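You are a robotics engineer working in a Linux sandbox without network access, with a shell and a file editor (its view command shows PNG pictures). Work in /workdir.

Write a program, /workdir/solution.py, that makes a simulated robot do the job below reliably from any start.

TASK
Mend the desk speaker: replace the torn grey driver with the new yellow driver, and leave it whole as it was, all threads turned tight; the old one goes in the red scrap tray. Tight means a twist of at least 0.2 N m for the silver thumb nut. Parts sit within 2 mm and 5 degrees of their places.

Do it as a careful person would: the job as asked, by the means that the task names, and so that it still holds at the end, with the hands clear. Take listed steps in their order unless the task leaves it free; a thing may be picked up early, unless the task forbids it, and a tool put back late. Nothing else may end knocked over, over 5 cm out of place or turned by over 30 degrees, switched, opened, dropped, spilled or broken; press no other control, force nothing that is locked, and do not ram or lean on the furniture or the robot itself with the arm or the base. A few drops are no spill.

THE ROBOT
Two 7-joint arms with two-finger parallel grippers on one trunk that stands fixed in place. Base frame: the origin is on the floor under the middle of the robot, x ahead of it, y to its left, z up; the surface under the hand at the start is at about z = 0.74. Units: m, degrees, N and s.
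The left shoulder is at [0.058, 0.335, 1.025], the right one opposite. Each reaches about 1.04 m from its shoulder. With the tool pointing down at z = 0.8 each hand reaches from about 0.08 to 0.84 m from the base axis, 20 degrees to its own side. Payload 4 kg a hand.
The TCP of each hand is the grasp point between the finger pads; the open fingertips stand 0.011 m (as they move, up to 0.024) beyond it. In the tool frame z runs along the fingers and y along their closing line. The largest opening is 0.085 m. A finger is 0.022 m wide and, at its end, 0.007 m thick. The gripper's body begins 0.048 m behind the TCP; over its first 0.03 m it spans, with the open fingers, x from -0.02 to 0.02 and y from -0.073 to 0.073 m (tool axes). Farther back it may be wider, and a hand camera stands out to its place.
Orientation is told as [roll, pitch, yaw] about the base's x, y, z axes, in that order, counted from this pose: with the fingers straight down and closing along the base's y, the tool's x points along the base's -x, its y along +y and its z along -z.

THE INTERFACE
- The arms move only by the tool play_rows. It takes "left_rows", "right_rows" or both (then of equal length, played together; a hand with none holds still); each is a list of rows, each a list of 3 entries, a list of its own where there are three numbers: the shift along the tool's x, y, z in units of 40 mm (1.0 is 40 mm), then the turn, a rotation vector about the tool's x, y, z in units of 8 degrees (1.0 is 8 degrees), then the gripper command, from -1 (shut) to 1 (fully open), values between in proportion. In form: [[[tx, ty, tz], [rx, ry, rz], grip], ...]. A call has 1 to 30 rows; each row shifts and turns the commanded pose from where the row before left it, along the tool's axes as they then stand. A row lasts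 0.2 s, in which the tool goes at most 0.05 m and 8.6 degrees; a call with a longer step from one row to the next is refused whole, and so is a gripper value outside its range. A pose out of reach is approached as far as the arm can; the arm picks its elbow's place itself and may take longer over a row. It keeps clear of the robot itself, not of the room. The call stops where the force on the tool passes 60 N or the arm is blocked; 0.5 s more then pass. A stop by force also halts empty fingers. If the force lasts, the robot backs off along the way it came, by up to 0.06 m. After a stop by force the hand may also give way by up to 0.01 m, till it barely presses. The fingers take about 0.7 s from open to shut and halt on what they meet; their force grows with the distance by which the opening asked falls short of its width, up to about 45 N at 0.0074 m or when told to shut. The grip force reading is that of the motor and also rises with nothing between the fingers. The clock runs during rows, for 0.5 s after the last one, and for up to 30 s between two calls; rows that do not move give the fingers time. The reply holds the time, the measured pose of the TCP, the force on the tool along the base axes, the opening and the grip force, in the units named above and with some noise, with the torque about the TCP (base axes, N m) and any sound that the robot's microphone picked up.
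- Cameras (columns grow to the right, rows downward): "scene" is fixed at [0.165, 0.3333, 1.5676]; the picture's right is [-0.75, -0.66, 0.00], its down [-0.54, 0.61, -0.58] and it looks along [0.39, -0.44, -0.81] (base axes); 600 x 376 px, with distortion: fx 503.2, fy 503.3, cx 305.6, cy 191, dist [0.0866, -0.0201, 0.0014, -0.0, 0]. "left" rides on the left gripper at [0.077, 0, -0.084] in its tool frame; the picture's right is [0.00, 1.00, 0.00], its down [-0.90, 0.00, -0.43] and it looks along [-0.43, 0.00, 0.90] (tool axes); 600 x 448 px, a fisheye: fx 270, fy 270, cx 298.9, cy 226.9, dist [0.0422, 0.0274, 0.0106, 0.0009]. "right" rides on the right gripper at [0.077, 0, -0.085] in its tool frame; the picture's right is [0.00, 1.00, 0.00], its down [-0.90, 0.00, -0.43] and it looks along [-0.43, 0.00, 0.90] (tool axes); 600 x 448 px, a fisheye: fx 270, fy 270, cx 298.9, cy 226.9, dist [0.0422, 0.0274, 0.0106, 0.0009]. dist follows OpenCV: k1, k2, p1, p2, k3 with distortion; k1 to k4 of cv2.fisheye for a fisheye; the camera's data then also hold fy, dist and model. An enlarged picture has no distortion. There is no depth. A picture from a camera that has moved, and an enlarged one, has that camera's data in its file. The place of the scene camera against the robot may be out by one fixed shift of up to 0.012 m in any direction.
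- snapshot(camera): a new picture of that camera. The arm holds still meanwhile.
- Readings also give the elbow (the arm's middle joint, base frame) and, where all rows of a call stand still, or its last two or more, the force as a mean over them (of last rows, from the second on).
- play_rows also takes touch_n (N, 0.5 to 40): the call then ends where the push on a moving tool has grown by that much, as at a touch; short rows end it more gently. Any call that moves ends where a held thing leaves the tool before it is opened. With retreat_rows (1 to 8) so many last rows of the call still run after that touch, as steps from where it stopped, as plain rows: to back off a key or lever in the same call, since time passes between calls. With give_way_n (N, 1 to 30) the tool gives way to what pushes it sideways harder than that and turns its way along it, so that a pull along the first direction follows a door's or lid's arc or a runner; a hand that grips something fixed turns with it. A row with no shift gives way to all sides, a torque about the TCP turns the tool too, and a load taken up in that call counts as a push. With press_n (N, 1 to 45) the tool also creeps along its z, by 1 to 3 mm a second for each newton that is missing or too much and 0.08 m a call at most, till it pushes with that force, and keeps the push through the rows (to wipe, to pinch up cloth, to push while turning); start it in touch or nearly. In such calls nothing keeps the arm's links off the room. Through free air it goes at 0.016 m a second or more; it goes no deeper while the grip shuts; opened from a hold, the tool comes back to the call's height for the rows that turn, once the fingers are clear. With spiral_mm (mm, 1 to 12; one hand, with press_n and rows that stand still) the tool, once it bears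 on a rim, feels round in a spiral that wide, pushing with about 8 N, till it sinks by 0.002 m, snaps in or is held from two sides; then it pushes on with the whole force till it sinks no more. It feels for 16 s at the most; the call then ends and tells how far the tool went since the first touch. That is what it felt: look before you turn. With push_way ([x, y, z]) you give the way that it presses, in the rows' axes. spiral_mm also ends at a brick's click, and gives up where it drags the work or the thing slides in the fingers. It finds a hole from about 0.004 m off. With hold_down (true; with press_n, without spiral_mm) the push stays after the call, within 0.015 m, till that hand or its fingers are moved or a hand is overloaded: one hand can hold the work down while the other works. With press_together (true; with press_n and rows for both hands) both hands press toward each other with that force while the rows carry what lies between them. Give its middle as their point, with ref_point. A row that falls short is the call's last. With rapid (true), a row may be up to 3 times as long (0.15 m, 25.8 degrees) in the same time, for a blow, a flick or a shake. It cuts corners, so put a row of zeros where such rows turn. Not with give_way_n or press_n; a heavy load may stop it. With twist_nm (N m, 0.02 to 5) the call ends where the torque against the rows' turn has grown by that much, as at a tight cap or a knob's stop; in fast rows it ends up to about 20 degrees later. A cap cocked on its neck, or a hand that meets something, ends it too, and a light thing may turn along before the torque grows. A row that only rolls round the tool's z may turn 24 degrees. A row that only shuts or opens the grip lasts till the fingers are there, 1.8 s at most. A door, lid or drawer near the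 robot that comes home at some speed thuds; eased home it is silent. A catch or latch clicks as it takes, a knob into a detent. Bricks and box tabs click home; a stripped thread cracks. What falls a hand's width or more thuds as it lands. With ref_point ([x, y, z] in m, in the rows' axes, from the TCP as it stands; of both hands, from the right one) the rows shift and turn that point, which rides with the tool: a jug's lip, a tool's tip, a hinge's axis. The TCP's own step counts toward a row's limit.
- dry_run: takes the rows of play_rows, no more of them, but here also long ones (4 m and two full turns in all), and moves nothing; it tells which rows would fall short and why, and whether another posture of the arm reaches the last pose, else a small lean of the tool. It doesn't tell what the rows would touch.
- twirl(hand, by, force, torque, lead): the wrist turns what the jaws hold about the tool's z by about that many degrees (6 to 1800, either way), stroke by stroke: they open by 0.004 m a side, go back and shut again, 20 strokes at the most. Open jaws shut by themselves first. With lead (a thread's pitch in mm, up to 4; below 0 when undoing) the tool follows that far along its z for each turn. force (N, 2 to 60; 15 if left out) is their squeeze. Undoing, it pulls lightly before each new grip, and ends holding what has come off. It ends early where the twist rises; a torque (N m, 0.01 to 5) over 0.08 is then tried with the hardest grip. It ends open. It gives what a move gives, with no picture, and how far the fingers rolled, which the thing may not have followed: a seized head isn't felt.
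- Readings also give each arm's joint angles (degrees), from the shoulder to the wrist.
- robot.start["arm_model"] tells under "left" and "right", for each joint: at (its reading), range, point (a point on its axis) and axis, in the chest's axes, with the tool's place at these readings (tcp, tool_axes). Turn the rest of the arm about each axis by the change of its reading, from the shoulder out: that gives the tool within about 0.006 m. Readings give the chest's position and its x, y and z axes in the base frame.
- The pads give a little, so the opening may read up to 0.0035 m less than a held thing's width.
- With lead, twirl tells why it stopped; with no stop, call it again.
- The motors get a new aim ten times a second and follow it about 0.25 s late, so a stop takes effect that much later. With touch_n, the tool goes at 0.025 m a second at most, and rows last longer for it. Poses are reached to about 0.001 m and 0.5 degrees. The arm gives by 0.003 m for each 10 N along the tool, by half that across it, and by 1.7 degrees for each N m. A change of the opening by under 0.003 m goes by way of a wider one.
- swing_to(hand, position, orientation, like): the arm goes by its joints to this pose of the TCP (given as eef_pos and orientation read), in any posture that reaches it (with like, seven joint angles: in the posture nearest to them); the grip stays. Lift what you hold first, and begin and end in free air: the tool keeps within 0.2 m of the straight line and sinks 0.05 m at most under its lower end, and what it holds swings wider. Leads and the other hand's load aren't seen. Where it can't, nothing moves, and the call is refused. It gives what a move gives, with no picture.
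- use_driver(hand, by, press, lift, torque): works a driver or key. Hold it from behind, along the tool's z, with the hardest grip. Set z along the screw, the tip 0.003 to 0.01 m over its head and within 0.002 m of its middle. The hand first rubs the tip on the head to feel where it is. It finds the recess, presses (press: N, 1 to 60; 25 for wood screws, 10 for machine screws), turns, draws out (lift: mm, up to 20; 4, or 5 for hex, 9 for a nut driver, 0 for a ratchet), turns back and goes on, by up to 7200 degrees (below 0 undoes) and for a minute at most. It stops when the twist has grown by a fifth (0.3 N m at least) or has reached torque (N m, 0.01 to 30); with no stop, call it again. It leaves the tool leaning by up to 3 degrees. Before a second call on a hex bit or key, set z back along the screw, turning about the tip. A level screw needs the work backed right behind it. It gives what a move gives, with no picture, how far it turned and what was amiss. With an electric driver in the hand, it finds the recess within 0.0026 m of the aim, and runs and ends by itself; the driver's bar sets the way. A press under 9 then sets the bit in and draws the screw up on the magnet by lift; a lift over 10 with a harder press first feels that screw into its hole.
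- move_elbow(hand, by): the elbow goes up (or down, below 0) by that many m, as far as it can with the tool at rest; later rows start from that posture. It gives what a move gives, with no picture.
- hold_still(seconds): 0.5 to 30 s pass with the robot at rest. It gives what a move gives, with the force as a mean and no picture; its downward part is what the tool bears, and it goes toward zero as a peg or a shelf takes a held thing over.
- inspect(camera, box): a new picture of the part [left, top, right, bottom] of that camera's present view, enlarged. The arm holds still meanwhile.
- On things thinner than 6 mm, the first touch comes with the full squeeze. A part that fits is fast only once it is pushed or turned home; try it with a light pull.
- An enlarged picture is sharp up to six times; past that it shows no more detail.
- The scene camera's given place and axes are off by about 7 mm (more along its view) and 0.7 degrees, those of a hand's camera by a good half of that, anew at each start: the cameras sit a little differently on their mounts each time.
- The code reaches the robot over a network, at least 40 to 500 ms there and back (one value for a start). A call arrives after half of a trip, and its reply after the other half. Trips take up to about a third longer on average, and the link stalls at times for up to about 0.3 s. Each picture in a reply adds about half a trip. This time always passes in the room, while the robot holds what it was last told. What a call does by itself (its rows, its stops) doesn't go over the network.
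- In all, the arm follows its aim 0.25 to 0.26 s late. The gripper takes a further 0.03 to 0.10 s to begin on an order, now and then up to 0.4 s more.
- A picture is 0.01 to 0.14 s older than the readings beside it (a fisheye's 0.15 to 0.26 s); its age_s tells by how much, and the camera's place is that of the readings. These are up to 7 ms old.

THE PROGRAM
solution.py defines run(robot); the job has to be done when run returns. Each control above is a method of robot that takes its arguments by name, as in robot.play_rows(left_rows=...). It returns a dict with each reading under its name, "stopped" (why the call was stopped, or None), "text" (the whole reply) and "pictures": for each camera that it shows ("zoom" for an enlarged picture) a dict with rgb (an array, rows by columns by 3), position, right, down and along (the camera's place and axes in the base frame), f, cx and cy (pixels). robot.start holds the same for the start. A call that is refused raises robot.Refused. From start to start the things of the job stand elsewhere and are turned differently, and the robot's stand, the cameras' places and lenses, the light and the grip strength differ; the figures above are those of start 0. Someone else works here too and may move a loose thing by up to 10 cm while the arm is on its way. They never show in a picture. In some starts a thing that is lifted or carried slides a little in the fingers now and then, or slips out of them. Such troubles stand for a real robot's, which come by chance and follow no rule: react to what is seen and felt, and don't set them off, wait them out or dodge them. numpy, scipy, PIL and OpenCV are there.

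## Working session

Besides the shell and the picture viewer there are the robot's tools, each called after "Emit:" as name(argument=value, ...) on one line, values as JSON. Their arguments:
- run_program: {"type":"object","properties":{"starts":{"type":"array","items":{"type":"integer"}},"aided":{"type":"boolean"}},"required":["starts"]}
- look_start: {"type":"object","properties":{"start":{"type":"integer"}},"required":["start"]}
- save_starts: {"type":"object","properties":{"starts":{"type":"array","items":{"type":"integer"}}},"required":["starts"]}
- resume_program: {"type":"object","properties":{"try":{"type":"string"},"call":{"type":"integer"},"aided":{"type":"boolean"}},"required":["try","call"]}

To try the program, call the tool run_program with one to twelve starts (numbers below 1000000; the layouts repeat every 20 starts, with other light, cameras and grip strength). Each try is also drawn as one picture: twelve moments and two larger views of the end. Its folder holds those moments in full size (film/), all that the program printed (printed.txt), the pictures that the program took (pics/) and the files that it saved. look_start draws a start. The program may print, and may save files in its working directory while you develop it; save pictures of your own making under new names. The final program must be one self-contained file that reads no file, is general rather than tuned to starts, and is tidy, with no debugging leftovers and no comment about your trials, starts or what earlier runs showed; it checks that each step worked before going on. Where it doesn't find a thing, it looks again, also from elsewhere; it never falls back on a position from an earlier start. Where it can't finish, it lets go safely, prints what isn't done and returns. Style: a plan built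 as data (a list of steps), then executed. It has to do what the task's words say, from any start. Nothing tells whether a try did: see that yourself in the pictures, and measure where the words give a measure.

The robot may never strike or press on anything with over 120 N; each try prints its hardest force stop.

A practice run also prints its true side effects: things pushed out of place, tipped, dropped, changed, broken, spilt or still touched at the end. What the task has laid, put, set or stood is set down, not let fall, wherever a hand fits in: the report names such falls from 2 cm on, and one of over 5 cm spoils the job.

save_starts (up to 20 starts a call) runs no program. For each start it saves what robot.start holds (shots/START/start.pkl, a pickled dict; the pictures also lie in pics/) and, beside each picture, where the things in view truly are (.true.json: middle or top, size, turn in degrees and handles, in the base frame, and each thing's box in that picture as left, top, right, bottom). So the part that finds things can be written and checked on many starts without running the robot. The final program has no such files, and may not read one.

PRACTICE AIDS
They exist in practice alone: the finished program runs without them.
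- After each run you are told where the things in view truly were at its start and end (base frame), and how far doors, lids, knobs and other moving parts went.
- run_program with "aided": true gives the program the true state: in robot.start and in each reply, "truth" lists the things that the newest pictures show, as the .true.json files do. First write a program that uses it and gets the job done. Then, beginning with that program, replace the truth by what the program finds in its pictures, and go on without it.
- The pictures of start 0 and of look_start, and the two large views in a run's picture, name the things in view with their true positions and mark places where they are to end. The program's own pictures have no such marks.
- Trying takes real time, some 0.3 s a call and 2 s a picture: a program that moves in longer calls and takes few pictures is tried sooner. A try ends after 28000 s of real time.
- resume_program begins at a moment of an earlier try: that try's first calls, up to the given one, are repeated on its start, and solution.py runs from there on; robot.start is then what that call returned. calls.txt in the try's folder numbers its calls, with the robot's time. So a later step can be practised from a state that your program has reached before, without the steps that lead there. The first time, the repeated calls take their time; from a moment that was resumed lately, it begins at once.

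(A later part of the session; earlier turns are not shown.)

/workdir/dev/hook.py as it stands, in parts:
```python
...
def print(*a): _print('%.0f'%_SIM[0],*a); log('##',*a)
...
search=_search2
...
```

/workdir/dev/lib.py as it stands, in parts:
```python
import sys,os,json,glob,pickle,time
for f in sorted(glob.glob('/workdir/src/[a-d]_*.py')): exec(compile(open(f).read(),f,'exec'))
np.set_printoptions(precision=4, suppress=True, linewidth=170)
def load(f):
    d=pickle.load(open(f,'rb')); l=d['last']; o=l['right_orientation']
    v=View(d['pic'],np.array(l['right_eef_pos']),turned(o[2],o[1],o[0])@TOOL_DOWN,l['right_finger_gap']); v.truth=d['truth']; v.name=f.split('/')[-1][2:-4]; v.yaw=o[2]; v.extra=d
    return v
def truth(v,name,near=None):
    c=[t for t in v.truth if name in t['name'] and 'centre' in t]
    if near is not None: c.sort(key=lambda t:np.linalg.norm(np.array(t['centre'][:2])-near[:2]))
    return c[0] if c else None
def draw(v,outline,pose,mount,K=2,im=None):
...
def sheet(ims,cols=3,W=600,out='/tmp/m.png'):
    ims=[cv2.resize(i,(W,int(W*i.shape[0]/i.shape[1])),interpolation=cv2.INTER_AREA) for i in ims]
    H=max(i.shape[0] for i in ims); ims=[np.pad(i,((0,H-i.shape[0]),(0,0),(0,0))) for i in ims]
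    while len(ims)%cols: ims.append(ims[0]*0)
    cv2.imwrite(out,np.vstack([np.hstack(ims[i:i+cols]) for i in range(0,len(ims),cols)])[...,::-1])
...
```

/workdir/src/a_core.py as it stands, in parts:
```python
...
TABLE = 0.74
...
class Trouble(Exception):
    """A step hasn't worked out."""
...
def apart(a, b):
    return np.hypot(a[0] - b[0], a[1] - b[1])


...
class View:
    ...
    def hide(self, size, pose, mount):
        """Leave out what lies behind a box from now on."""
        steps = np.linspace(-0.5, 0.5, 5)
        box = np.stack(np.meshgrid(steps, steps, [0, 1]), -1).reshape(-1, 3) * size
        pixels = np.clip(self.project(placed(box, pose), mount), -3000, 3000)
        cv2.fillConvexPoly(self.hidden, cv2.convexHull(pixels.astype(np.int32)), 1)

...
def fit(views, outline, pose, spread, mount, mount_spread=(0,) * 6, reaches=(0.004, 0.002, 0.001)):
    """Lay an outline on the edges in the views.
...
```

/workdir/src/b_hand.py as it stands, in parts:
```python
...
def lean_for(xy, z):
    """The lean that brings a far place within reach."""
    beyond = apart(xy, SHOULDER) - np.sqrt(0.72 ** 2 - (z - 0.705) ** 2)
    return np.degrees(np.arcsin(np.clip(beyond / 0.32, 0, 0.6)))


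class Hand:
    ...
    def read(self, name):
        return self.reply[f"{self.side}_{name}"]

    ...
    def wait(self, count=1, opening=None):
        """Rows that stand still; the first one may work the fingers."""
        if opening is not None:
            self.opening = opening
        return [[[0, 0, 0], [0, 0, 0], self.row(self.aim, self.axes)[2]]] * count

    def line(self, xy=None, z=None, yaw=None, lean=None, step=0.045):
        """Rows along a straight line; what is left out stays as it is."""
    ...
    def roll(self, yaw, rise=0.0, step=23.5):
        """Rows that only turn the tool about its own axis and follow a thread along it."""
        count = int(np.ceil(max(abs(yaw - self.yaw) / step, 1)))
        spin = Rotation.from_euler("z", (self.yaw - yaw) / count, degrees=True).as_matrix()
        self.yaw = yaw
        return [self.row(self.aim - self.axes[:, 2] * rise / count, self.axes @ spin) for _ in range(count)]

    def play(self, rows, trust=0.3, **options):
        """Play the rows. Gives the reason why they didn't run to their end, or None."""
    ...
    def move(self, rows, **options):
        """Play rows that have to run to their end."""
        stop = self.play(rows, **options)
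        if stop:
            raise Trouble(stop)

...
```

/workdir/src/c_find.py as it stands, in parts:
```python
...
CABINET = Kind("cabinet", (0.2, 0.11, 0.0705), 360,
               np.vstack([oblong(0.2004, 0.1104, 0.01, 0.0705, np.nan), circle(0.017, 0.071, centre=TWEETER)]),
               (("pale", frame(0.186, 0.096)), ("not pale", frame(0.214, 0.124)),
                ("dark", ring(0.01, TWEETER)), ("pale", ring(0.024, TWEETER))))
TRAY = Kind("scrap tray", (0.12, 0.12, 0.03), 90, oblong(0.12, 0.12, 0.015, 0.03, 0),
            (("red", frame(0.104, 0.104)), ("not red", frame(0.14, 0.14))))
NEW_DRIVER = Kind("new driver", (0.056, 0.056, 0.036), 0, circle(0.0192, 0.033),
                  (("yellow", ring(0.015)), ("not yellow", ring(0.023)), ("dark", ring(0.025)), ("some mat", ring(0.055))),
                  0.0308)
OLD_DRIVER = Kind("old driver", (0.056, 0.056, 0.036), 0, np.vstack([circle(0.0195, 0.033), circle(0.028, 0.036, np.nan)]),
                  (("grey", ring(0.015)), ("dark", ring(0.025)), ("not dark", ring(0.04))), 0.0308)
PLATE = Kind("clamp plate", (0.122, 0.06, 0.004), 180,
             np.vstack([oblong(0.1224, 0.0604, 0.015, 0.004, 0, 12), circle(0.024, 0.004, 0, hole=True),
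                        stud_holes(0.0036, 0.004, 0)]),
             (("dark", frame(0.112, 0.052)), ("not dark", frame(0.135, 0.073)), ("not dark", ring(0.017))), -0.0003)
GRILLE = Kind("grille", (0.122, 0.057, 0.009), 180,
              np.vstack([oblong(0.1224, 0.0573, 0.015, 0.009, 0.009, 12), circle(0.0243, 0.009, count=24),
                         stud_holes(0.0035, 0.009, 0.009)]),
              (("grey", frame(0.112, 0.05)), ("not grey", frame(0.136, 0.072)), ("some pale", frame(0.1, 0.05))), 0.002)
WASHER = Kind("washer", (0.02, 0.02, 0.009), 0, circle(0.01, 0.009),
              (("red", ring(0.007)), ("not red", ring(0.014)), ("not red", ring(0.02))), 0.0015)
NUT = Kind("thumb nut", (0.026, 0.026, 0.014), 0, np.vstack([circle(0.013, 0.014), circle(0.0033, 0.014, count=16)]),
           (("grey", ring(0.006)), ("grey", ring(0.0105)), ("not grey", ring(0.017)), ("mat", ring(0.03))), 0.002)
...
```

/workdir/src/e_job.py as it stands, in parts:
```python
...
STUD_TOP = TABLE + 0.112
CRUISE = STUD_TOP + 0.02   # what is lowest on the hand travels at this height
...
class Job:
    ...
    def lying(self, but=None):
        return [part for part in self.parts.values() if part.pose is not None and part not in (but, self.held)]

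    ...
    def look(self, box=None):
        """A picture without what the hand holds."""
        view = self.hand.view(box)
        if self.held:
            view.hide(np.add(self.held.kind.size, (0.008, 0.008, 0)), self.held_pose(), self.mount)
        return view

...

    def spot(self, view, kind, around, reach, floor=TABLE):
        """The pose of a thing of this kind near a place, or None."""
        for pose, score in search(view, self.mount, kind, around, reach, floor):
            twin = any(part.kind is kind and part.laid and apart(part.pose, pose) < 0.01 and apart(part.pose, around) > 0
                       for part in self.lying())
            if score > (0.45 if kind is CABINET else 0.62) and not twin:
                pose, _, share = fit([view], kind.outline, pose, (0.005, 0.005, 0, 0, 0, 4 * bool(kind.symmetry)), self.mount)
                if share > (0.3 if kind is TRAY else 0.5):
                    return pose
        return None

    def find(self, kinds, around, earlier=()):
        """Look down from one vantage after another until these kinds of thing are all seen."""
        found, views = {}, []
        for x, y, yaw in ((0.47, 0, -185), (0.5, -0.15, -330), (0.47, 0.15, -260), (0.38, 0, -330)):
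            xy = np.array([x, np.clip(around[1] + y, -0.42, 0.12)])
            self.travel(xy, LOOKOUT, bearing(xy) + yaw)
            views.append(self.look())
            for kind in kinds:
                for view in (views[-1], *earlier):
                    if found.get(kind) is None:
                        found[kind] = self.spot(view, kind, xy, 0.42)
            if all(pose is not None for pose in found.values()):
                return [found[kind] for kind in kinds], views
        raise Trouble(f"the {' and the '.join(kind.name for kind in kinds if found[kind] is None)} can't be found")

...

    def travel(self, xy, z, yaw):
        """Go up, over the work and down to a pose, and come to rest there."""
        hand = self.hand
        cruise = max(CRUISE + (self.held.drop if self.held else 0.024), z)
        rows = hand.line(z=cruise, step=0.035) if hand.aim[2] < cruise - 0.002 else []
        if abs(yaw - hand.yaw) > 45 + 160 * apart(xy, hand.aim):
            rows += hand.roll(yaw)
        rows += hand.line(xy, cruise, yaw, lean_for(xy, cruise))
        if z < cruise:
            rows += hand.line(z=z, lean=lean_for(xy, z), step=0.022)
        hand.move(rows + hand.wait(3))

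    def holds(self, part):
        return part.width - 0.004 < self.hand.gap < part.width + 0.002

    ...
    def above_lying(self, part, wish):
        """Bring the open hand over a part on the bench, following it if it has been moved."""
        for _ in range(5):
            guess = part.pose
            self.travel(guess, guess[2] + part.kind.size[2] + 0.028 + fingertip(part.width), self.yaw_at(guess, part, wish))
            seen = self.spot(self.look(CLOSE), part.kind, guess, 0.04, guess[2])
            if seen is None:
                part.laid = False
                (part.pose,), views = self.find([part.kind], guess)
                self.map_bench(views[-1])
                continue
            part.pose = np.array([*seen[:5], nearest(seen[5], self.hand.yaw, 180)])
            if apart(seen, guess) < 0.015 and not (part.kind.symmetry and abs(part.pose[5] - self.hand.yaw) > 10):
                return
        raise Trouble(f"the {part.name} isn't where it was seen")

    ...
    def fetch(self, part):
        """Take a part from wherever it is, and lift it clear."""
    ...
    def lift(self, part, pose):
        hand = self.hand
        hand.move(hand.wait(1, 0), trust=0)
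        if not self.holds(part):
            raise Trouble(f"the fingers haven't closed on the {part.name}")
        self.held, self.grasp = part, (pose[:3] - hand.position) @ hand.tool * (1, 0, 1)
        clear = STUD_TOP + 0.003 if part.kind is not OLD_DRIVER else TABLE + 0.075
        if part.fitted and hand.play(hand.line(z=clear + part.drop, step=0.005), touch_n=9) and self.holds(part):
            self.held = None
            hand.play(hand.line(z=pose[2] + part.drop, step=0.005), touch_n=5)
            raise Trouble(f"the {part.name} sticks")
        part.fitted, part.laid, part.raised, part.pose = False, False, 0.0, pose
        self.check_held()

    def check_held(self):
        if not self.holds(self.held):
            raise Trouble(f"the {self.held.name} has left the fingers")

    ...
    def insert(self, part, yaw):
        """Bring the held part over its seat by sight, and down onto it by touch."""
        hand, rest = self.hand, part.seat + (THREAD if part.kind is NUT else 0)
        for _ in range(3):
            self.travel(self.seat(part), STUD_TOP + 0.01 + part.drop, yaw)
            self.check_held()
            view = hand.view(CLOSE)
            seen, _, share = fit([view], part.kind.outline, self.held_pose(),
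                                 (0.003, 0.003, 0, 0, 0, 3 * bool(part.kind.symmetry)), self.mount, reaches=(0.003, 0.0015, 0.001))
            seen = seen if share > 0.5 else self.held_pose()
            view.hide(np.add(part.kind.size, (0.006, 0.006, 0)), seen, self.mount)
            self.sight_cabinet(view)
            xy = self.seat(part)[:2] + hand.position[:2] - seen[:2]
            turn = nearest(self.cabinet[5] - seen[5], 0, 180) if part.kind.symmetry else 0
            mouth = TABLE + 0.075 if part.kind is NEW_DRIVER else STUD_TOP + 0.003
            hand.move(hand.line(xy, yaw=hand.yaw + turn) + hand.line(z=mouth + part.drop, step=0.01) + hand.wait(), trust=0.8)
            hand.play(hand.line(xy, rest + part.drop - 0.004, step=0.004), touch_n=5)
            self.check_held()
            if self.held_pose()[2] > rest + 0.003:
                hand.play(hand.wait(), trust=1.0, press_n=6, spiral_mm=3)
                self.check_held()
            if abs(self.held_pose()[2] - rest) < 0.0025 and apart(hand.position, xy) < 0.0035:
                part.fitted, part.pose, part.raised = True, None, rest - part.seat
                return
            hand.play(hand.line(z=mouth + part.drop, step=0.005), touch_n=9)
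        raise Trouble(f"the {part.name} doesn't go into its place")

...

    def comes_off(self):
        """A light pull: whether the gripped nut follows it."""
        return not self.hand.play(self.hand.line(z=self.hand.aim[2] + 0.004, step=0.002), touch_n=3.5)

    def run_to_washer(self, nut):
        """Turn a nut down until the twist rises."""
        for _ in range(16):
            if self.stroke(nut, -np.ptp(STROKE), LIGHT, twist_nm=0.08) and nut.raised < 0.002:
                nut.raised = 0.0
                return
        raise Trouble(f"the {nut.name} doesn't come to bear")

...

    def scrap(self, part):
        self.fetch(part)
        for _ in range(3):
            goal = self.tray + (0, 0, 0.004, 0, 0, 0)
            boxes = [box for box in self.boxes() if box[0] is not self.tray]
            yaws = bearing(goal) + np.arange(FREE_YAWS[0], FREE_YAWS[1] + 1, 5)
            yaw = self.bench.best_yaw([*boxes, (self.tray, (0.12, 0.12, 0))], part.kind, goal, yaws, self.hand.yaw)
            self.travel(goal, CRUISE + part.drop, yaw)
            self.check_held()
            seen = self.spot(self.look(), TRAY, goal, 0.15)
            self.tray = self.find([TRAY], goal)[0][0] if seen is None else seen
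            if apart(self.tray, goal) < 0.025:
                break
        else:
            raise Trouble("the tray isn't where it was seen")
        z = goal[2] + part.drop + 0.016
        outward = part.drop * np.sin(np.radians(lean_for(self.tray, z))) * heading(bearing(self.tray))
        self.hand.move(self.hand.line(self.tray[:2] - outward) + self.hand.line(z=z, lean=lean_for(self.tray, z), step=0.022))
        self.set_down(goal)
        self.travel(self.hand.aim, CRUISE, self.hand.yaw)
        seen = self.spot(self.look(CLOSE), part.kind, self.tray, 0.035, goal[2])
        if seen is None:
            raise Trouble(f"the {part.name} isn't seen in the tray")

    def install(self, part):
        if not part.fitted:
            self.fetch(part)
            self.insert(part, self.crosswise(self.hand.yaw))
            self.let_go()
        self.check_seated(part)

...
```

```bash
cd /workdir && cat > /tmp/ed.py <<'E'
def sub(path, old, new, count=1):
    s=open(path).read()
    assert s.count(old)>=1, ('missing', old[:60])
    assert count!=1 or s.count(old)==1, ('many', old[:60])
    open(path,'w').write(s.replace(old,new))
def between(path, a, b, new):
    s=open(path).read(); i=s.index(a); j=s.index(b,i+len(a)) if b else len(s)
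    open(path,'w').write(s[:i]+new+s[j:])
A,B,C,D,E=['/workdir/src/'+n for n in ('a_core.py','b_hand.py','c_find.py','d_bench.py','e_job.py')]
E
cp /tmp/ed.py dev/ed.py; cd dev; python3 - <<'X'
from ed import *
between(E,"    def spot(self","    def find(self",'''    def spot(self, view, kind, around, reach, floor=TABLE, but=None):
        """The pose of a thing of this kind near a place, or None. Parts laid aside don't count, but for one."""
        for pose, score in search(view, self.mount, kind, around, reach, floor):
            twin = any(part.kind is kind and part.laid and apart(part.pose, pose) < 0.01 for part in self.lying(but))
            if score > (0.45 if kind is CABINET else 0.62) and not twin:
                pose, _, share = fit([view], kind.outline, pose, (0.005, 0.005, 0, 0, 0, 4 * bool(kind.symmetry)), self.mount)
                if share > (0.3 if kind is TRAY else 0.5):
                    return pose
        return None

''')
sub(E,"part.kind, guess, 0.04, guess[2])","part.kind, guess, 0.04, guess[2], part)")
between(E,"    def travel(self","    def holds(",'''    def travel(self, xy, z, yaw):
        """Go up, over the work and down to a pose, and come to rest there."""
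        hand, rows = self.hand, []
        cruise = CRUISE + (self.held.drop if self.held else 0.024)
        if hand.aim[2] < cruise - 0.002:
            rows += hand.line(z=cruise, lean=lean_for(hand.aim, cruise), step=0.035)
        if abs(yaw - hand.yaw) > 45 + 160 * apart(xy, hand.aim):
            rows += hand.roll(yaw)
        rows += hand.line(xy, max(z, cruise), yaw, lean_for(xy, max(z, cruise)))
        if z < cruise:
            rows += hand.line(z=z, lean=lean_for(xy, z), step=0.022)
        hand.move(rows + hand.wait(3))

''')
between(E,"        clear = STUD_TOP + 0.003 if part.kind","    def check_held",'''        if part.fitted and not self.pull(pose[2] + part.drop, STUD_TOP + 0.003 + part.drop, 9) and self.holds(part):
            self.held = None
            raise Trouble(f"the {part.name} sticks")
        part.fitted, part.laid, part.raised, part.pose = False, False, 0.0, pose
        self.check_held()

    def pull(self, low, high, limit):
        """Draw what is gripped upward. Tells whether it comes freely; if not, the hand goes back."""
        hand = self.hand
        stop = hand.play(hand.line(z=high, step=min((high - low) / 2, 0.005)) + hand.wait(3), touch_n=limit)
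        if stop or hand.read("ft_force")[2] < -4:
            hand.play(hand.line(z=low, step=0.003), touch_n=20)
            return False
        return True

''')
between(E,"    def comes_off(","    def run_to_washer",'''    def comes_off(self):
        """A light pull: whether the gripped nut follows it."""
        return self.pull(self.hand.aim[2], self.hand.aim[2] + 0.004, 4)

''')
between(E,"    def scrap(self","        for _ in range(3):",'''    def scrap(self, part):
        if not part.laid or apart(part.pose, self.tray) > 0.03:
            self.fetch(part)
            self.put_in_tray(part)
        self.travel(part.pose, CRUISE + 0.024, self.hand.yaw)
        view = self.look()
        tray, seen = self.spot(view, TRAY, part.pose, 0.05), self.spot(view, part.kind, part.pose, 0.05, TABLE + 0.004, part)
        if tray is None or seen is None or apart(seen, tray) > 0.04:
            part.laid = False
            raise Trouble(f"the {part.name} isn't seen in the tray")

    def put_in_tray(self, part):
''')
between(E,"        self.travel(self.hand.aim, CRUISE, self.hand.yaw)","    def install(","\n")
X
cd ..; ./build.sh dev/hook.py
```

```text
1092 solution.py
```

Emit:
run_program(starts=[0,1,3,5,7,9,13,14], aided=true)

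```text
start 0: the program ran to its end; ended at 681 s after 289 calls; force stops 0; side effects: none; picture: runs/022_start0/film.png
truly, at the start (base frame, m): wooden speaker cabinet middle [0.513, -0.054, 0.796], turned -93.0 degrees; new yellow driver middle [0.542, -0.27, 0.758], turned -107.0 degrees; black clamp plate middle [0.514, -0.03, 0.82], turned -93.0 degrees; silver grille middle [0.514, -0.03, 0.826], turned -93.0 degrees; red rubber washer middle [0.516, 0.017, 0.835], turned -93.0 degrees; red rubber washer middle [0.511, -0.077, 0.835], turned -93.0 degrees; silver thumb nut middle [0.516, 0.017, 0.847], turned -93.0 degrees; silver thumb nut middle [0.511, -0.077, 0.847], turned -93.0 degrees; torn grey driver middle [0.514, -0.03, 0.8], turned -93.0 degrees; scrap top [0.61, 0.205, 0.744], turned -90.0 degrees; red scrap tray middle [0.61, 0.205, 0.755], turned -90.0 degrees; desk speaker leaflet middle [0.716, -0.103, 0.873], turned -89.0 degrees; red silicone pad middle [0.425, 0.405, 0.744], turned 0.0 degrees; press plate middle [0.595, 0.415, 0.757], turned -90.0 degrees; yellow buffer middle [0.442, 0.55, 0.746], turned -90.0 degrees; black thumb nut middle [0.382, 0.539, 0.747], turned -90.0 degrees
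truly, at the end (base frame, m): wooden speaker cabinet middle [0.513, -0.055, 0.796], turned -93.0 degrees; new yellow driver middle [0.515, -0.032, 0.8], turned -107.0 degrees; black clamp plate middle [0.515, -0.032, 0.82], turned -93.0 degrees; silver grille middle [0.515, -0.032, 0.826], turned -93.0 degrees; red rubber washer middle [0.516, 0.015, 0.836], turned -90.0 degrees; red rubber washer middle [0.513, -0.079, 0.835], turned -98.0 degrees; silver thumb nut middle [0.381, -0.11, 0.747], turned 154.0 degrees; silver thumb nut middle [0.512, -0.078, 0.847], turned -37.0 degrees; torn grey driver middle [0.611, 0.2, 0.762], turned -99.0 degrees; scrap top [0.61, 0.205, 0.744], turned -90.0 degrees; red silicone pad middle [0.425, 0.405, 0.744], turned 0.0 degrees; black thumb nut middle [0.382, 0.539, 0.747], turned -90.0 degrees; yellow buffer middle [0.442, 0.55, 0.746], turned -90.0 degrees; black thumb nut middle [0.382, 0.601, 0.747], turned -90.0 degrees; desk speaker leaflet middle [0.716, -0.103, 0.873], turned -89.0 degrees; yellow buffer middle [0.442, 0.605, 0.746], turned -90.0 degrees
560 start nut outer nut: the cabinet isn't where it was
593 start nut outer nut: the cabinet isn't where it was
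626 start nut outer nut: the cabinet isn't where it was
658 start nut outer nut: the cabinet isn't where it was
681 Not done: start nut outer nut; level outer nut; level inner nut; tighten outer nut; tighten inner nut; tighten outer nut; check seated outer nut; check seated inner nut; withdraw

start 1: the program ran to its end; ended at 771 s after 352 calls; force stops 0; side effects: none; picture: runs/022_start1/film.png
truly, at the start (base frame, m): wooden speaker cabinet middle [0.435, -0.152, 0.796], turned -135.0 degrees; new yellow driver middle [0.447, -0.336, 0.758], turned -103.0 degrees; black clamp plate middle [0.452, -0.135, 0.82], turned -135.0 degrees; silver grille middle [0.452, -0.135, 0.826], turned -135.0 degrees; red rubber washer middle [0.486, -0.102, 0.835], turned -135.0 degrees; red rubber washer middle [0.419, -0.169, 0.835], turned -135.0 degrees; silver thumb nut middle [0.486, -0.102, 0.847], turned -135.0 degrees; silver thumb nut middle [0.419, -0.169, 0.847], turned -135.0 degrees; torn grey driver middle [0.452, -0.135, 0.8], turned -135.0 degrees; scrap top [0.51, 0.105, 0.744], turned -90.0 degrees; red scrap tray middle [0.51, 0.105, 0.755], turned -90.0 degrees; desk speaker leaflet middle [0.671, -0.181, 0.873], turned -91.0 degrees; press plate middle [0.495, 0.315, 0.757], turned -90.0 degrees; red silicone pad middle [0.325, 0.305, 0.744], turned 0.0 degrees
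truly, at the end (base frame, m): wooden speaker cabinet middle [0.435, -0.151, 0.796], turned -135.0 degrees; new yellow driver middle [0.452, -0.133, 0.8], turned -48.0 degrees; black clamp plate middle [0.453, -0.134, 0.82], turned -135.0 degrees; silver grille middle [0.452, -0.134, 0.826], turned -135.0 degrees; red rubber washer middle [0.485, -0.1, 0.835], turned -160.0 degrees; red rubber washer middle [0.419, -0.167, 0.835], turned -129.0 degrees; silver thumb nut middle [0.485, -0.101, 0.847], turned 130.0 degrees; silver thumb nut middle [0.419, -0.167, 0.847], turned -13.0 degrees; torn grey driver middle [0.512, 0.106, 0.762], turned -146.0 degrees; scrap top [0.51, 0.105, 0.744], turned -90.0 degrees; desk speaker leaflet middle [0.671, -0.181, 0.873], turned -91.0 degrees; yellow buffer middle [0.342, 0.45, 0.746], turned -90.0 degrees; black thumb nut middle [0.282, 0.439, 0.747], turned -90.0 degrees; black thumb nut middle [0.282, 0.501, 0.747], turned -90.0 degrees; yellow buffer middle [0.342, 0.505, 0.746], turned -90.0 degrees; red silicone pad middle [0.325, 0.305, 0.744], turned 0.0 degrees
411 install outer washer: the cabinet isn't where it was
438 install outer washer: the cabinet isn't where it was
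762 check seated outer nut: the cabinet isn't where it was
771 The speaker is mended.

start 3: the program ran to its end; ended at 277 s after 117 calls; force stops 0; side effects: none; picture: runs/022_start3/film.png
truly, at the start (base frame, m): wooden speaker cabinet middle [0.49, -0.166, 0.796], turned -91.0 degrees; new yellow driver middle [0.516, -0.3, 0.758], turned -82.0 degrees; black clamp plate middle [0.49, -0.142, 0.82], turned -91.0 degrees; silver grille middle [0.49, -0.142, 0.826], turned -91.0 degrees; red rubber washer middle [0.491, -0.095, 0.835], turned -91.0 degrees; red rubber washer middle [0.489, -0.189, 0.835], turned -91.0 degrees; silver thumb nut middle [0.491, -0.095, 0.847], turned -91.0 degrees; silver thumb nut middle [0.489, -0.189, 0.847], turned -91.0 degrees; torn grey driver middle [0.49, -0.142, 0.8], turned -91.0 degrees; scrap top [0.487, 0.077, 0.744], turned -170.0 degrees; red scrap tray middle [0.487, 0.077, 0.755], turned -170.0 degrees; desk speaker leaflet middle [0.687, -0.079, 0.873], turned -87.0 degrees; press plate middle [0.495, 0.365, 0.757], turned -90.0 degrees; red silicone pad middle [0.325, 0.355, 0.744], turned 0.0 degrees
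truly, at the end (base frame, m): wooden speaker cabinet middle [0.49, -0.165, 0.796], turned -89.0 degrees; new yellow driver middle [0.516, -0.3, 0.758], turned -82.0 degrees; black clamp plate middle [0.49, -0.141, 0.82], turned -88.0 degrees; silver grille middle [0.49, -0.141, 0.827], turned -88.0 degrees; red rubber washer middle [0.488, -0.094, 0.835], turned -89.0 degrees; red rubber washer middle [0.491, -0.188, 0.836], turned -75.0 degrees; silver thumb nut middle [0.488, -0.094, 0.847], turned -89.0 degrees; silver thumb nut middle [0.443, -0.388, 0.747], turned -101.0 degrees; torn grey driver middle [0.489, -0.141, 0.8], turned -89.0 degrees; scrap top [0.487, 0.077, 0.744], turned -170.0 degrees; desk speaker leaflet middle [0.687, -0.079, 0.873], turned -87.0 degrees; black thumb nut middle [0.282, 0.489, 0.747], turned -90.0 degrees; red silicone pad middle [0.325, 0.355, 0.744], turned 0.0 degrees; yellow buffer middle [0.342, 0.5, 0.746], turned -90.0 degrees; black thumb nut middle [0.282, 0.551, 0.747], turned -90.0 degrees; yellow buffer middle [0.342, 0.555, 0.746], turned -90.0 degrees
125 unscrew inner nut: stopped in row 17 (right hand): the held thing left the tool; the commanded pose is now the measured one
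175 unscrew inner nut: the inner nut isn't where it was seen
223 unscrew inner nut: the inner nut isn't where it was seen
271 unscrew inner nut: the inner nut isn't where it was seen
277 Not done: unscrew inner nut; unscrew outer nut; remove inner washer; remove outer washer; remove grille; remove clamp plate; scrap old driver; install new driver; install clamp plate; install grille; install inner washer; install outer washer; start nut inner nut; run down inner nut; start nut outer nut; level outer nut; level inner nut; tighten outer nut; tighten inner nut; tighten outer nut; check seated outer nut; check seated inner nut; withdraw

start 5: the program ran to its end; ended at 870 s after 393 calls; force stops 0; side effects: none; picture: runs/022_start5/film.png
truly, at the start (base frame, m): wooden speaker cabinet middle [0.386, -0.219, 0.796], turned -65.0 degrees; new yellow driver middle [0.512, -0.338, 0.758], turned -90.0 degrees; black clamp plate middle [0.375, -0.197, 0.82], turned -65.0 degrees; silver grille middle [0.375, -0.197, 0.826], turned -65.0 degrees; red rubber washer middle [0.355, -0.155, 0.835], turned -65.0 degrees; red rubber washer middle [0.396, -0.24, 0.835], turned -65.0 degrees; silver thumb nut middle [0.355, -0.155, 0.847], turned -65.0 degrees; silver thumb nut middle [0.396, -0.24, 0.847], turned -65.0 degrees; torn grey driver middle [0.375, -0.197, 0.8], turned -65.0 degrees; scrap top [0.428, 0.063, 0.744], turned 55.0 degrees; desk speaker leaflet middle [0.668, -0.147, 0.873], turned -88.0 degrees; red scrap tray middle [0.428, 0.063, 0.755], turned 55.0 degrees
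truly, at the end (base frame, m): wooden speaker cabinet middle [0.386, -0.216, 0.796], turned -58.0 degrees; new yellow driver middle [0.373, -0.196, 0.8], turned -87.0 degrees; black clamp plate middle [0.373, -0.196, 0.821], turned -59.0 degrees; silver grille middle [0.373, -0.196, 0.828], turned -58.0 degrees; red rubber washer middle [0.348, -0.155, 0.839], turned -47.0 degrees; red rubber washer middle [0.398, -0.237, 0.834], turned -46.0 degrees; silver thumb nut middle [0.348, -0.156, 0.851], turned 120.0 degrees; silver thumb nut middle [0.398, -0.236, 0.846], turned 175.0 degrees; torn grey driver middle [0.43, 0.06, 0.762], turned -59.0 degrees; scrap top [0.428, 0.063, 0.744], turned 55.0 degrees; desk speaker leaflet middle [0.668, -0.147, 0.873], turned -88.0 degrees; red silicone pad middle [0.325, 0.355, 0.744], turned 0.0 degrees; black thumb nut middle [0.282, 0.489, 0.747], turned -90.0 degrees; yellow buffer middle [0.342, 0.5, 0.746], turned -90.0 degrees; black thumb nut middle [0.282, 0.551, 0.747], turned -90.0 degrees; yellow buffer middle [0.342, 0.555, 0.746], turned -90.0 degrees
700 level outer nut: the outer nut doesn't come to bear
756 level outer nut: the outer nut doesn't come to bear
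810 level outer nut: the outer nut doesn't come to bear
864 level outer nut: the outer nut doesn't come to bear
870 Not done: level outer nut; level inner nut; tighten outer nut; tighten inner nut; tighten outer nut; check seated outer nut; check seated inner nut; withdraw

start 7: the program ran to its end; ended at 683 s after 279 calls; force stops 0; side effects: none; picture: runs/022_start7/film.png
truly, at the start (base frame, m): wooden speaker cabinet middle [0.409, -0.09, 0.796], turned -100.0 degrees; new yellow driver middle [0.48, -0.182, 0.758], turned -77.0 degrees; black clamp plate middle [0.413, -0.066, 0.82], turned -100.0 degrees; silver grille middle [0.413, -0.066, 0.826], turned -100.0 degrees; red rubber washer middle [0.422, -0.02, 0.835], turned -100.0 degrees; red rubber washer middle [0.405, -0.113, 0.835], turned -100.0 degrees; silver thumb nut middle [0.422, -0.02, 0.847], turned -100.0 degrees; silver thumb nut middle [0.405, -0.113, 0.847], turned -100.0 degrees; torn grey driver middle [0.413, -0.066, 0.8], turned -100.0 degrees; scrap top [0.431, 0.127, 0.744], turned 103.0 degrees; red scrap tray middle [0.431, 0.127, 0.755], turned 103.0 degrees; desk speaker leaflet middle [0.686, -0.084, 0.873], turned -101.0 degrees
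truly, at the end (base frame, m): wooden speaker cabinet middle [0.406, -0.079, 0.796], turned -86.0 degrees; new yellow driver middle [0.405, -0.056, 0.8], turned -134.0 degrees; black clamp plate middle [0.405, -0.056, 0.82], turned -86.0 degrees; silver grille middle [0.404, -0.054, 0.826], turned -86.0 degrees; red rubber washer middle [0.401, -0.009, 0.836], turned -84.0 degrees; red rubber washer middle [0.407, -0.103, 0.835], turned -65.0 degrees; silver thumb nut middle [0.322, 0.11, 0.747], turned -73.0 degrees; silver thumb nut middle [0.408, -0.102, 0.847], turned 28.0 degrees; torn grey driver middle [0.432, 0.128, 0.762], turned -84.0 degrees; scrap top [0.431, 0.127, 0.744], turned 103.0 degrees; red scrap tray middle [0.431, 0.127, 0.755], turned 103.0 degrees; red silicone pad middle [0.375, 0.455, 0.744], turned 0.0 degrees; black thumb nut middle [0.332, 0.589, 0.747], turned -90.0 degrees; yellow buffer middle [0.392, 0.6, 0.746], turned -90.0 degrees; press plate middle [0.545, 0.465, 0.757], turned -90.0 degrees; black thumb nut middle [0.332, 0.651, 0.747], turned -90.0 degrees
151 unscrew outer nut: the cabinet isn't where it was
588 start nut outer nut: the cabinet isn't where it was
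615 start nut outer nut: the cabinet isn't where it was
641 start nut outer nut: the cabinet isn't where it was
668 start nut outer nut: the cabinet isn't where it was
683 Not done: start nut outer nut; level outer nut; level inner nut; tighten outer nut; tighten inner nut; tighten outer nut; check seated outer nut; check seated inner nut; withdraw

start 9: the program ran to its end; ended at 800 s after 337 calls; force stops 0; side effects: none; picture: runs/022_start9/film.png
truly, at the start (base frame, m): wooden speaker cabinet middle [0.391, -0.182, 0.796], turned -130.0 degrees; new yellow driver middle [0.46, -0.327, 0.758], turned -82.0 degrees; black clamp plate middle [0.407, -0.163, 0.82], turned -130.0 degrees; silver grille middle [0.407, -0.163, 0.826], turned -130.0 degrees; red rubber washer middle [0.437, -0.128, 0.835], turned -130.0 degrees; red rubber washer middle [0.376, -0.199, 0.835], turned -130.0 degrees; silver thumb nut middle [0.437, -0.127, 0.847], turned -130.0 degrees; silver thumb nut middle [0.376, -0.199, 0.847], turned -130.0 degrees; torn grey driver middle [0.407, -0.163, 0.8], turned -130.0 degrees; scrap top [0.445, 0.035, 0.744], turned 33.0 degrees; desk speaker leaflet middle [0.673, -0.222, 0.873], turned -94.0 degrees; red scrap tray middle [0.445, 0.035, 0.755], turned 33.0 degrees
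truly, at the end (base frame, m): wooden speaker cabinet middle [0.391, -0.183, 0.796], turned -130.0 degrees; new yellow driver middle [0.407, -0.165, 0.8], turned -103.0 degrees; black clamp plate middle [0.407, -0.165, 0.82], turned -130.0 degrees; silver grille middle [0.407, -0.165, 0.826], turned -130.0 degrees; red rubber washer middle [0.377, -0.201, 0.835], turned -114.0 degrees; silver thumb nut middle [0.437, -0.129, 0.847], turned -23.0 degrees; silver thumb nut middle [0.377, -0.201, 0.847], turned -74.0 degrees; torn grey driver middle [0.446, 0.033, 0.762], turned -111.0 degrees; scrap top [0.445, 0.035, 0.744], turned 33.0 degrees; black thumb nut middle [0.282, 0.439, 0.747], turned -90.0 degrees; yellow buffer middle [0.342, 0.45, 0.746], turned -90.0 degrees; black thumb nut middle [0.282, 0.501, 0.747], turned -90.0 degrees; yellow buffer middle [0.342, 0.505, 0.746], turned -90.0 degrees; red silicone pad middle [0.325, 0.305, 0.744], turned 0.0 degrees; desk speaker leaflet middle [0.673, -0.222, 0.873], turned -94.0 degrees; red scrap tray middle [0.445, 0.035, 0.755], turned 33.0 degrees
800 The speaker is mended.

start 13: the program ran to its end; ended at 829 s after 337 calls; force stops 0; side effects: none; picture: runs/022_start13/film.png
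truly, at the start (base frame, m): wooden speaker cabinet middle [0.438, -0.146, 0.796], turned -122.0 degrees; new yellow driver middle [0.465, -0.349, 0.758], turned -97.0 degrees; black clamp plate middle [0.45, -0.126, 0.82], turned -122.0 degrees; silver grille middle [0.45, -0.126, 0.826], turned -122.0 degrees; red rubber washer middle [0.475, -0.086, 0.835], turned -122.0 degrees; red rubber washer middle [0.426, -0.166, 0.835], turned -122.0 degrees; silver thumb nut middle [0.475, -0.086, 0.847], turned -122.0 degrees; silver thumb nut middle [0.426, -0.166, 0.847], turned -122.0 degrees; torn grey driver middle [0.45, -0.126, 0.8], turned -122.0 degrees; scrap top [0.51, 0.105, 0.744], turned -90.0 degrees; red scrap tray middle [0.51, 0.105, 0.755], turned -90.0 degrees; desk speaker leaflet middle [0.694, -0.126, 0.873], turned -89.0 degrees; press plate middle [0.495, 0.315, 0.757], turned -90.0 degrees; red silicone pad middle [0.325, 0.305, 0.744], turned 0.0 degrees
truly, at the end (base frame, m): wooden speaker cabinet middle [0.438, -0.145, 0.796], turned -120.0 degrees; new yellow driver middle [0.45, -0.124, 0.8], turned -95.0 degrees; black clamp plate middle [0.451, -0.124, 0.82], turned -120.0 degrees; silver grille middle [0.45, -0.123, 0.826], turned 59.0 degrees; red rubber washer middle [0.473, -0.084, 0.835], turned -129.0 degrees; red rubber washer middle [0.426, -0.165, 0.835], turned -93.0 degrees; silver thumb nut middle [0.474, -0.083, 0.847], turned 126.0 degrees; silver thumb nut middle [0.426, -0.164, 0.847], turned -17.0 degrees; torn grey driver middle [0.509, 0.101, 0.762], turned -111.0 degrees; scrap top [0.51, 0.105, 0.744], turned -90.0 degrees; black thumb nut middle [0.282, 0.439, 0.747], turned -90.0 degrees; yellow buffer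 middle [0.342, 0.45, 0.746], turned -90.0 degrees; desk speaker leaflet middle [0.694, -0.126, 0.873], turned -89.0 degrees; black thumb nut middle [0.282, 0.501, 0.747], turned -90.0 degrees; yellow buffer middle [0.342, 0.505, 0.746], turned -90.0 degrees; red silicone pad middle [0.325, 0.305, 0.744], turned 0.0 degrees
327 remove clamp plate: stopped in row 13 (right hand): the held thing left the tool; the commanded pose is now the measured one
829 The speaker is mended.

start 14: the program ran to its end; ended at 687 s after 293 calls; force stops 0; side effects: none; picture: runs/022_start14/film.png
truly, at the start (base frame, m): wooden speaker cabinet middle [0.403, -0.348, 0.796], turned -68.0 degrees; new yellow driver middle [0.453, -0.466, 0.758], turned -91.0 degrees; black clamp plate middle [0.394, -0.325, 0.82], turned -68.0 degrees; silver grille middle [0.394, -0.325, 0.826], turned -68.0 degrees; red rubber washer middle [0.377, -0.282, 0.835], turned -68.0 degrees; red rubber washer middle [0.412, -0.369, 0.835], turned -68.0 degrees; silver thumb nut middle [0.377, -0.282, 0.847], turned -68.0 degrees; silver thumb nut middle [0.412, -0.369, 0.847], turned -68.0 degrees; torn grey driver middle [0.394, -0.325, 0.8], turned -68.0 degrees; scrap top [0.419, -0.073, 0.744], turned 180.0 degrees; red scrap tray middle [0.419, -0.073, 0.755], turned 180.0 degrees; red silicone pad middle [0.325, 0.205, 0.744], turned 0.0 degrees; press plate middle [0.495, 0.215, 0.757], turned -90.0 degrees; desk speaker leaflet middle [0.646, -0.244, 0.873], turned -78.0 degrees
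truly, at the end (base frame, m): wooden speaker cabinet middle [0.403, -0.35, 0.796], turned -60.0 degrees; new yellow driver middle [0.391, -0.329, 0.8], turned -93.0 degrees; black clamp plate middle [0.391, -0.33, 0.82], turned -60.0 degrees; silver grille middle [0.392, -0.33, 0.826], turned -61.0 degrees; red rubber washer middle [0.369, -0.288, 0.836], turned -52.0 degrees; red rubber washer middle [0.415, -0.371, 0.835], turned -82.0 degrees; silver thumb nut middle [0.44, -0.19, 0.747], turned -36.0 degrees; silver thumb nut middle [0.525, -0.401, 0.747], turned 155.0 degrees; torn grey driver middle [0.419, -0.071, 0.762], turned -60.0 degrees; scrap top [0.419, -0.073, 0.744], turned 180.0 degrees; desk speaker leaflet middle [0.646, -0.244, 0.873], turned -78.0 degrees; yellow buffer middle [0.342, 0.405, 0.746], turned -90.0 degrees; black thumb nut middle [0.282, 0.401, 0.747], turned -90.0 degrees; yellow buffer middle [0.342, 0.35, 0.746], turned -90.0 degrees; black thumb nut middle [0.282, 0.339, 0.747], turned -90.0 degrees; flat black battery middle [0.375, 0.605, 0.754], turned -90.0 degrees
508 start nut inner nut: the inner nut isn't where it was seen
566 start nut inner nut: the inner nut isn't where it was seen
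624 start nut inner nut: the inner nut isn't where it was seen
681 start nut inner nut: the inner nut isn't where it was seen
687 Not done: start nut inner nut; run down inner nut; start nut outer nut; level outer nut; level inner nut; tighten outer nut; tighten inner nut; tighten outer nut; check seated outer nut; check seated inner nut; withdraw
```

```bash
cd /workdir; grep -h 'fit.* cabinet' runs/022_start*/log.txt | grep -E 'above_seat|insert' | awk '{for(i=1;i<=NF;i++) if($i=="share") print $(i+1)}' | sort -n | awk '{a[NR]=$1} END{for(p=0;p<=10;p++) printf "%s ",a[int(1+p*(NR-1)/10)]; print NR}'; for s in 0 1 7; do grep -B3 "## .*cabinet isn" runs/022_start$s/log.txt | grep 'fit.*cabinet' | head -4 | sed 's/  0.74     0.       0.   //' | cut -c1-170; done; for s in 3 14; do grep -m3 -A2 -E "view.*above_lying" <(sed -n '/inner nut: stopped\|== start nut inner/,$p' runs/022_start$s/log.txt) | cut -c1-160; done
```

```text
0.12 0.61 0.81 0.85 0.88 0.92 0.99 1.00 1.00 1.00 1.00 177
      fit 231_insert cabinet [  0.5141  -0.0569   267.4007] moved [ 0.6 -1.7  0. ] share 0.62 err [ 1.1 -1.9] z 0.74 yaw -93.0 tilt 0
      fit 231_insert cabinet [  0.5136  -0.061    267.1475] moved [ 0.1 -5.8  0. ] share 0.59 err [ 0.6 -6. ] z 0.74 yaw -93.0 tilt 0
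      fit 247_insert cabinet [  0.5136  -0.0549   267.1345] moved [-0.6  0.1  0. ] share 0.55 err [0.6 0.1] z 0.74 yaw -93.0 tilt 0
      fit 247_insert cabinet [  0.5132  -0.06     267.0165] moved [-1.1 -5.1  0. ] share 0.64 err [ 0.2 -5. ] z 0.74 yaw -93.0 tilt 0
      fit 190_insert cabinet [  0.4328  -0.1523   226.447 ] moved [-1.2 -1.4  0. ] share 0.64 err [-1.2 -1.3] z 0.74 yaw -134.0 tilt 0
      fit 190_insert cabinet [  0.4328  -0.1524   226.5225] moved [-1.1 -1.5  0. ] share 0.61 err [-1.2 -1.4] z 0.74 yaw -134.0 tilt 0
      fit 207_above_seat cabinet [  0.4338  -0.1515   226.3113] moved [1.1 0.5 0. ] share 0.64 err [-0.2 -0.5] z 0.74 yaw -134.0 tilt 0
      fit 207_above_seat cabinet [  0.4338  -0.1514   226.2946] moved [1.2 0.5 0. ] share 0.64 err [-0.2 -0.4] z 0.74 yaw -134.0 tilt 0
      fit 052_above_seat cabinet [  0.4108  -0.0906   259.4248] moved [ 2.1 -1.   0. ] share 0.12 err [  3.8 -10.6] z 0.74 yaw -86.0 tilt 0
      fit 052_above_seat cabinet [  0.4112  -0.0904   258.4233] moved [ 2.5 -0.8  0. ] share 0.14 err [  4.2 -10.4] z 0.74 yaw -86.0 tilt 0
      fit 237_insert cabinet [  0.4067  -0.0799   274.2364] moved [ 0.3 -0.9  0. ] share 0.47 err [ 0.7 -0.9] z 0.74 yaw -86.0 tilt 0
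      fit 237_insert cabinet [  0.4065  -0.0806   274.0332] moved [ 0.1 -1.6  0. ] share 0.50 err [ 0.5 -1.6] z 0.74 yaw -86.0 tilt 0
      view 049_above_lying lens [ 1.1  0.  -0.1]
      search thumb nut []
 50 travel      139.7 [ 0.4682 -0.3112  1.0392] y-182 e [-1.8 -1.1 -0.8] [-0.1 -0.1 -0.1] F [-0.4, 0.7, 0.3] T 0.0 g 0.0386 0.1 j7 -9.7 el -0.3586  
--
      view 053_above_lying lens [ 0.8  0.4 -0. ]
      search thumb nut [([0.443, -0.389], 0.83)]
      fit 053_above_lying thumb nut [ 0.4435 -0.3897  0.74    0.      0.      0.    ] moved [ 0.4 -0.9  0. ] share 0.38 err [ 0.5 -1.7] z 0.74 yaw -101.0 tilt 1
--
      view 057_above_lying lens [ 1.2 -0.1 -0. ]
      search thumb nut [([0.444, -0.388], 0.88)]
      fit 057_above_lying thumb nut [ 0.4436 -0.3892  0.74    0.      0.      0.    ] moved [-0.4 -1.3  0. ] share 0.36 err [ 0.6 -1.2] z 0.74 yaw -101.0 tilt 1
      view 202_above_lying lens [ 0.5 -1.   0. ]
      search thumb nut [([0.523, -0.401], 0.42)]
203 travel      464.8 [ 0.47   -0.3968  1.0423] y-194 e [0.  2.8 2.3] [ 0.1 -0.  -0.1] F [-0.6, 0.2, 0.1] T -0.02 g 0.0396 0.1 j7 -16.0 el -0.4173  
--
      view 206_above_lying lens [ 0.3 -0.9 -0.3]
      search thumb nut [([0.526, -0.401], 0.39)]
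207 travel      475.6 [ 0.4691 -0.4014  1.0388] y-194 e [-0.9 -0.9 -1.2] [-0.  -0.1  0.2] F [0.2, -0.1, 0.0] T -0.01 g 0.0396 0.2 j7 -15.8 el -0.4162  
--
      view 210_above_lying lens [ 0.2 -0.8 -0.1]
      search thumb nut [([0.527, -0.4], 0.36)]
211 travel      486.5 [ 0.4691 -0.4     1.0405] y-194 e [-0.9  0.4  0.5] [-0.2 -0.  -0.1] F [-0.2, 0.1, 0.2] T 0.0 g 0.0396 0.1 j7 -17.1 el -0.4223  
```

```bash
cd /workdir/dev && cat > t_show.py <<'E'
from lib import *
K={'cab':CABINET,'nut':NUT,'washer':WASHER,'plate':PLATE,'grille':GRILLE,'new':NEW_DRIVER,'old':OLD_DRIVER}
N={'cab':'cabinet','nut':'silver thumb','washer':'rubber washer','plate':'clamp','grille':'grille','new':'yellow driver','old':'grey driver'}
ims=[]
for a in sys.argv[1:]:
    run,n,k=a.split(':'); v=load(glob.glob(f'../runs/{run}/z_{n}*.pkl')[0]); m=v.extra['mount']
    if k=='cab':
        pose=v.extra['cabinet']
        if v.extra['held']:
            nm,hp=v.extra['held']; kind=[x for x in K.values() if x.name.split()[-1] in nm][0]; v.hide(np.add(kind.size,(.006,.006,0)),hp,m)
    else:
        t=truth(v,N[k],v.tcp); pose=np.array([*t['centre'][:2],t['foot_top_z'][0],0,0,t['yaw']])
    p,_,s=fit([v],K[k].outline,pose,(.003,.003,0,0,0,1.5),m,reaches=(0.003,0.0015,0.001)); print(a,p,s)
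    ims.append(draw(v,K[k].outline,p,m,1))
sheet(ims,3,450)
E
python3 t_show.py 022_start0:231:cab 022_start1:190:cab 022_start1:207:cab 022_start7:237:cab 022_start3:053:nut 022_start14:206:nut
```

```text
022_start0:231:cab [  0.5141  -0.0569   0.74     0.       0.     267.4007] 0.625
022_start1:190:cab [  0.4328  -0.1523   0.74     0.       0.     226.447 ] 0.6363636363636364
022_start1:207:cab [  0.4338  -0.1515   0.74     0.       0.     226.3113] 0.6385542168674698
022_start7:237:cab [  0.4067  -0.0799   0.74     0.       0.     274.2364] 0.4745762711864407
022_start3:053:nut [   0.4436   -0.3896    0.74      0.        0.     -100.9999] 0.328125
022_start14:206:nut [  0.5251  -0.4005   0.74     0.       0.     155.    ] 0.5625
```

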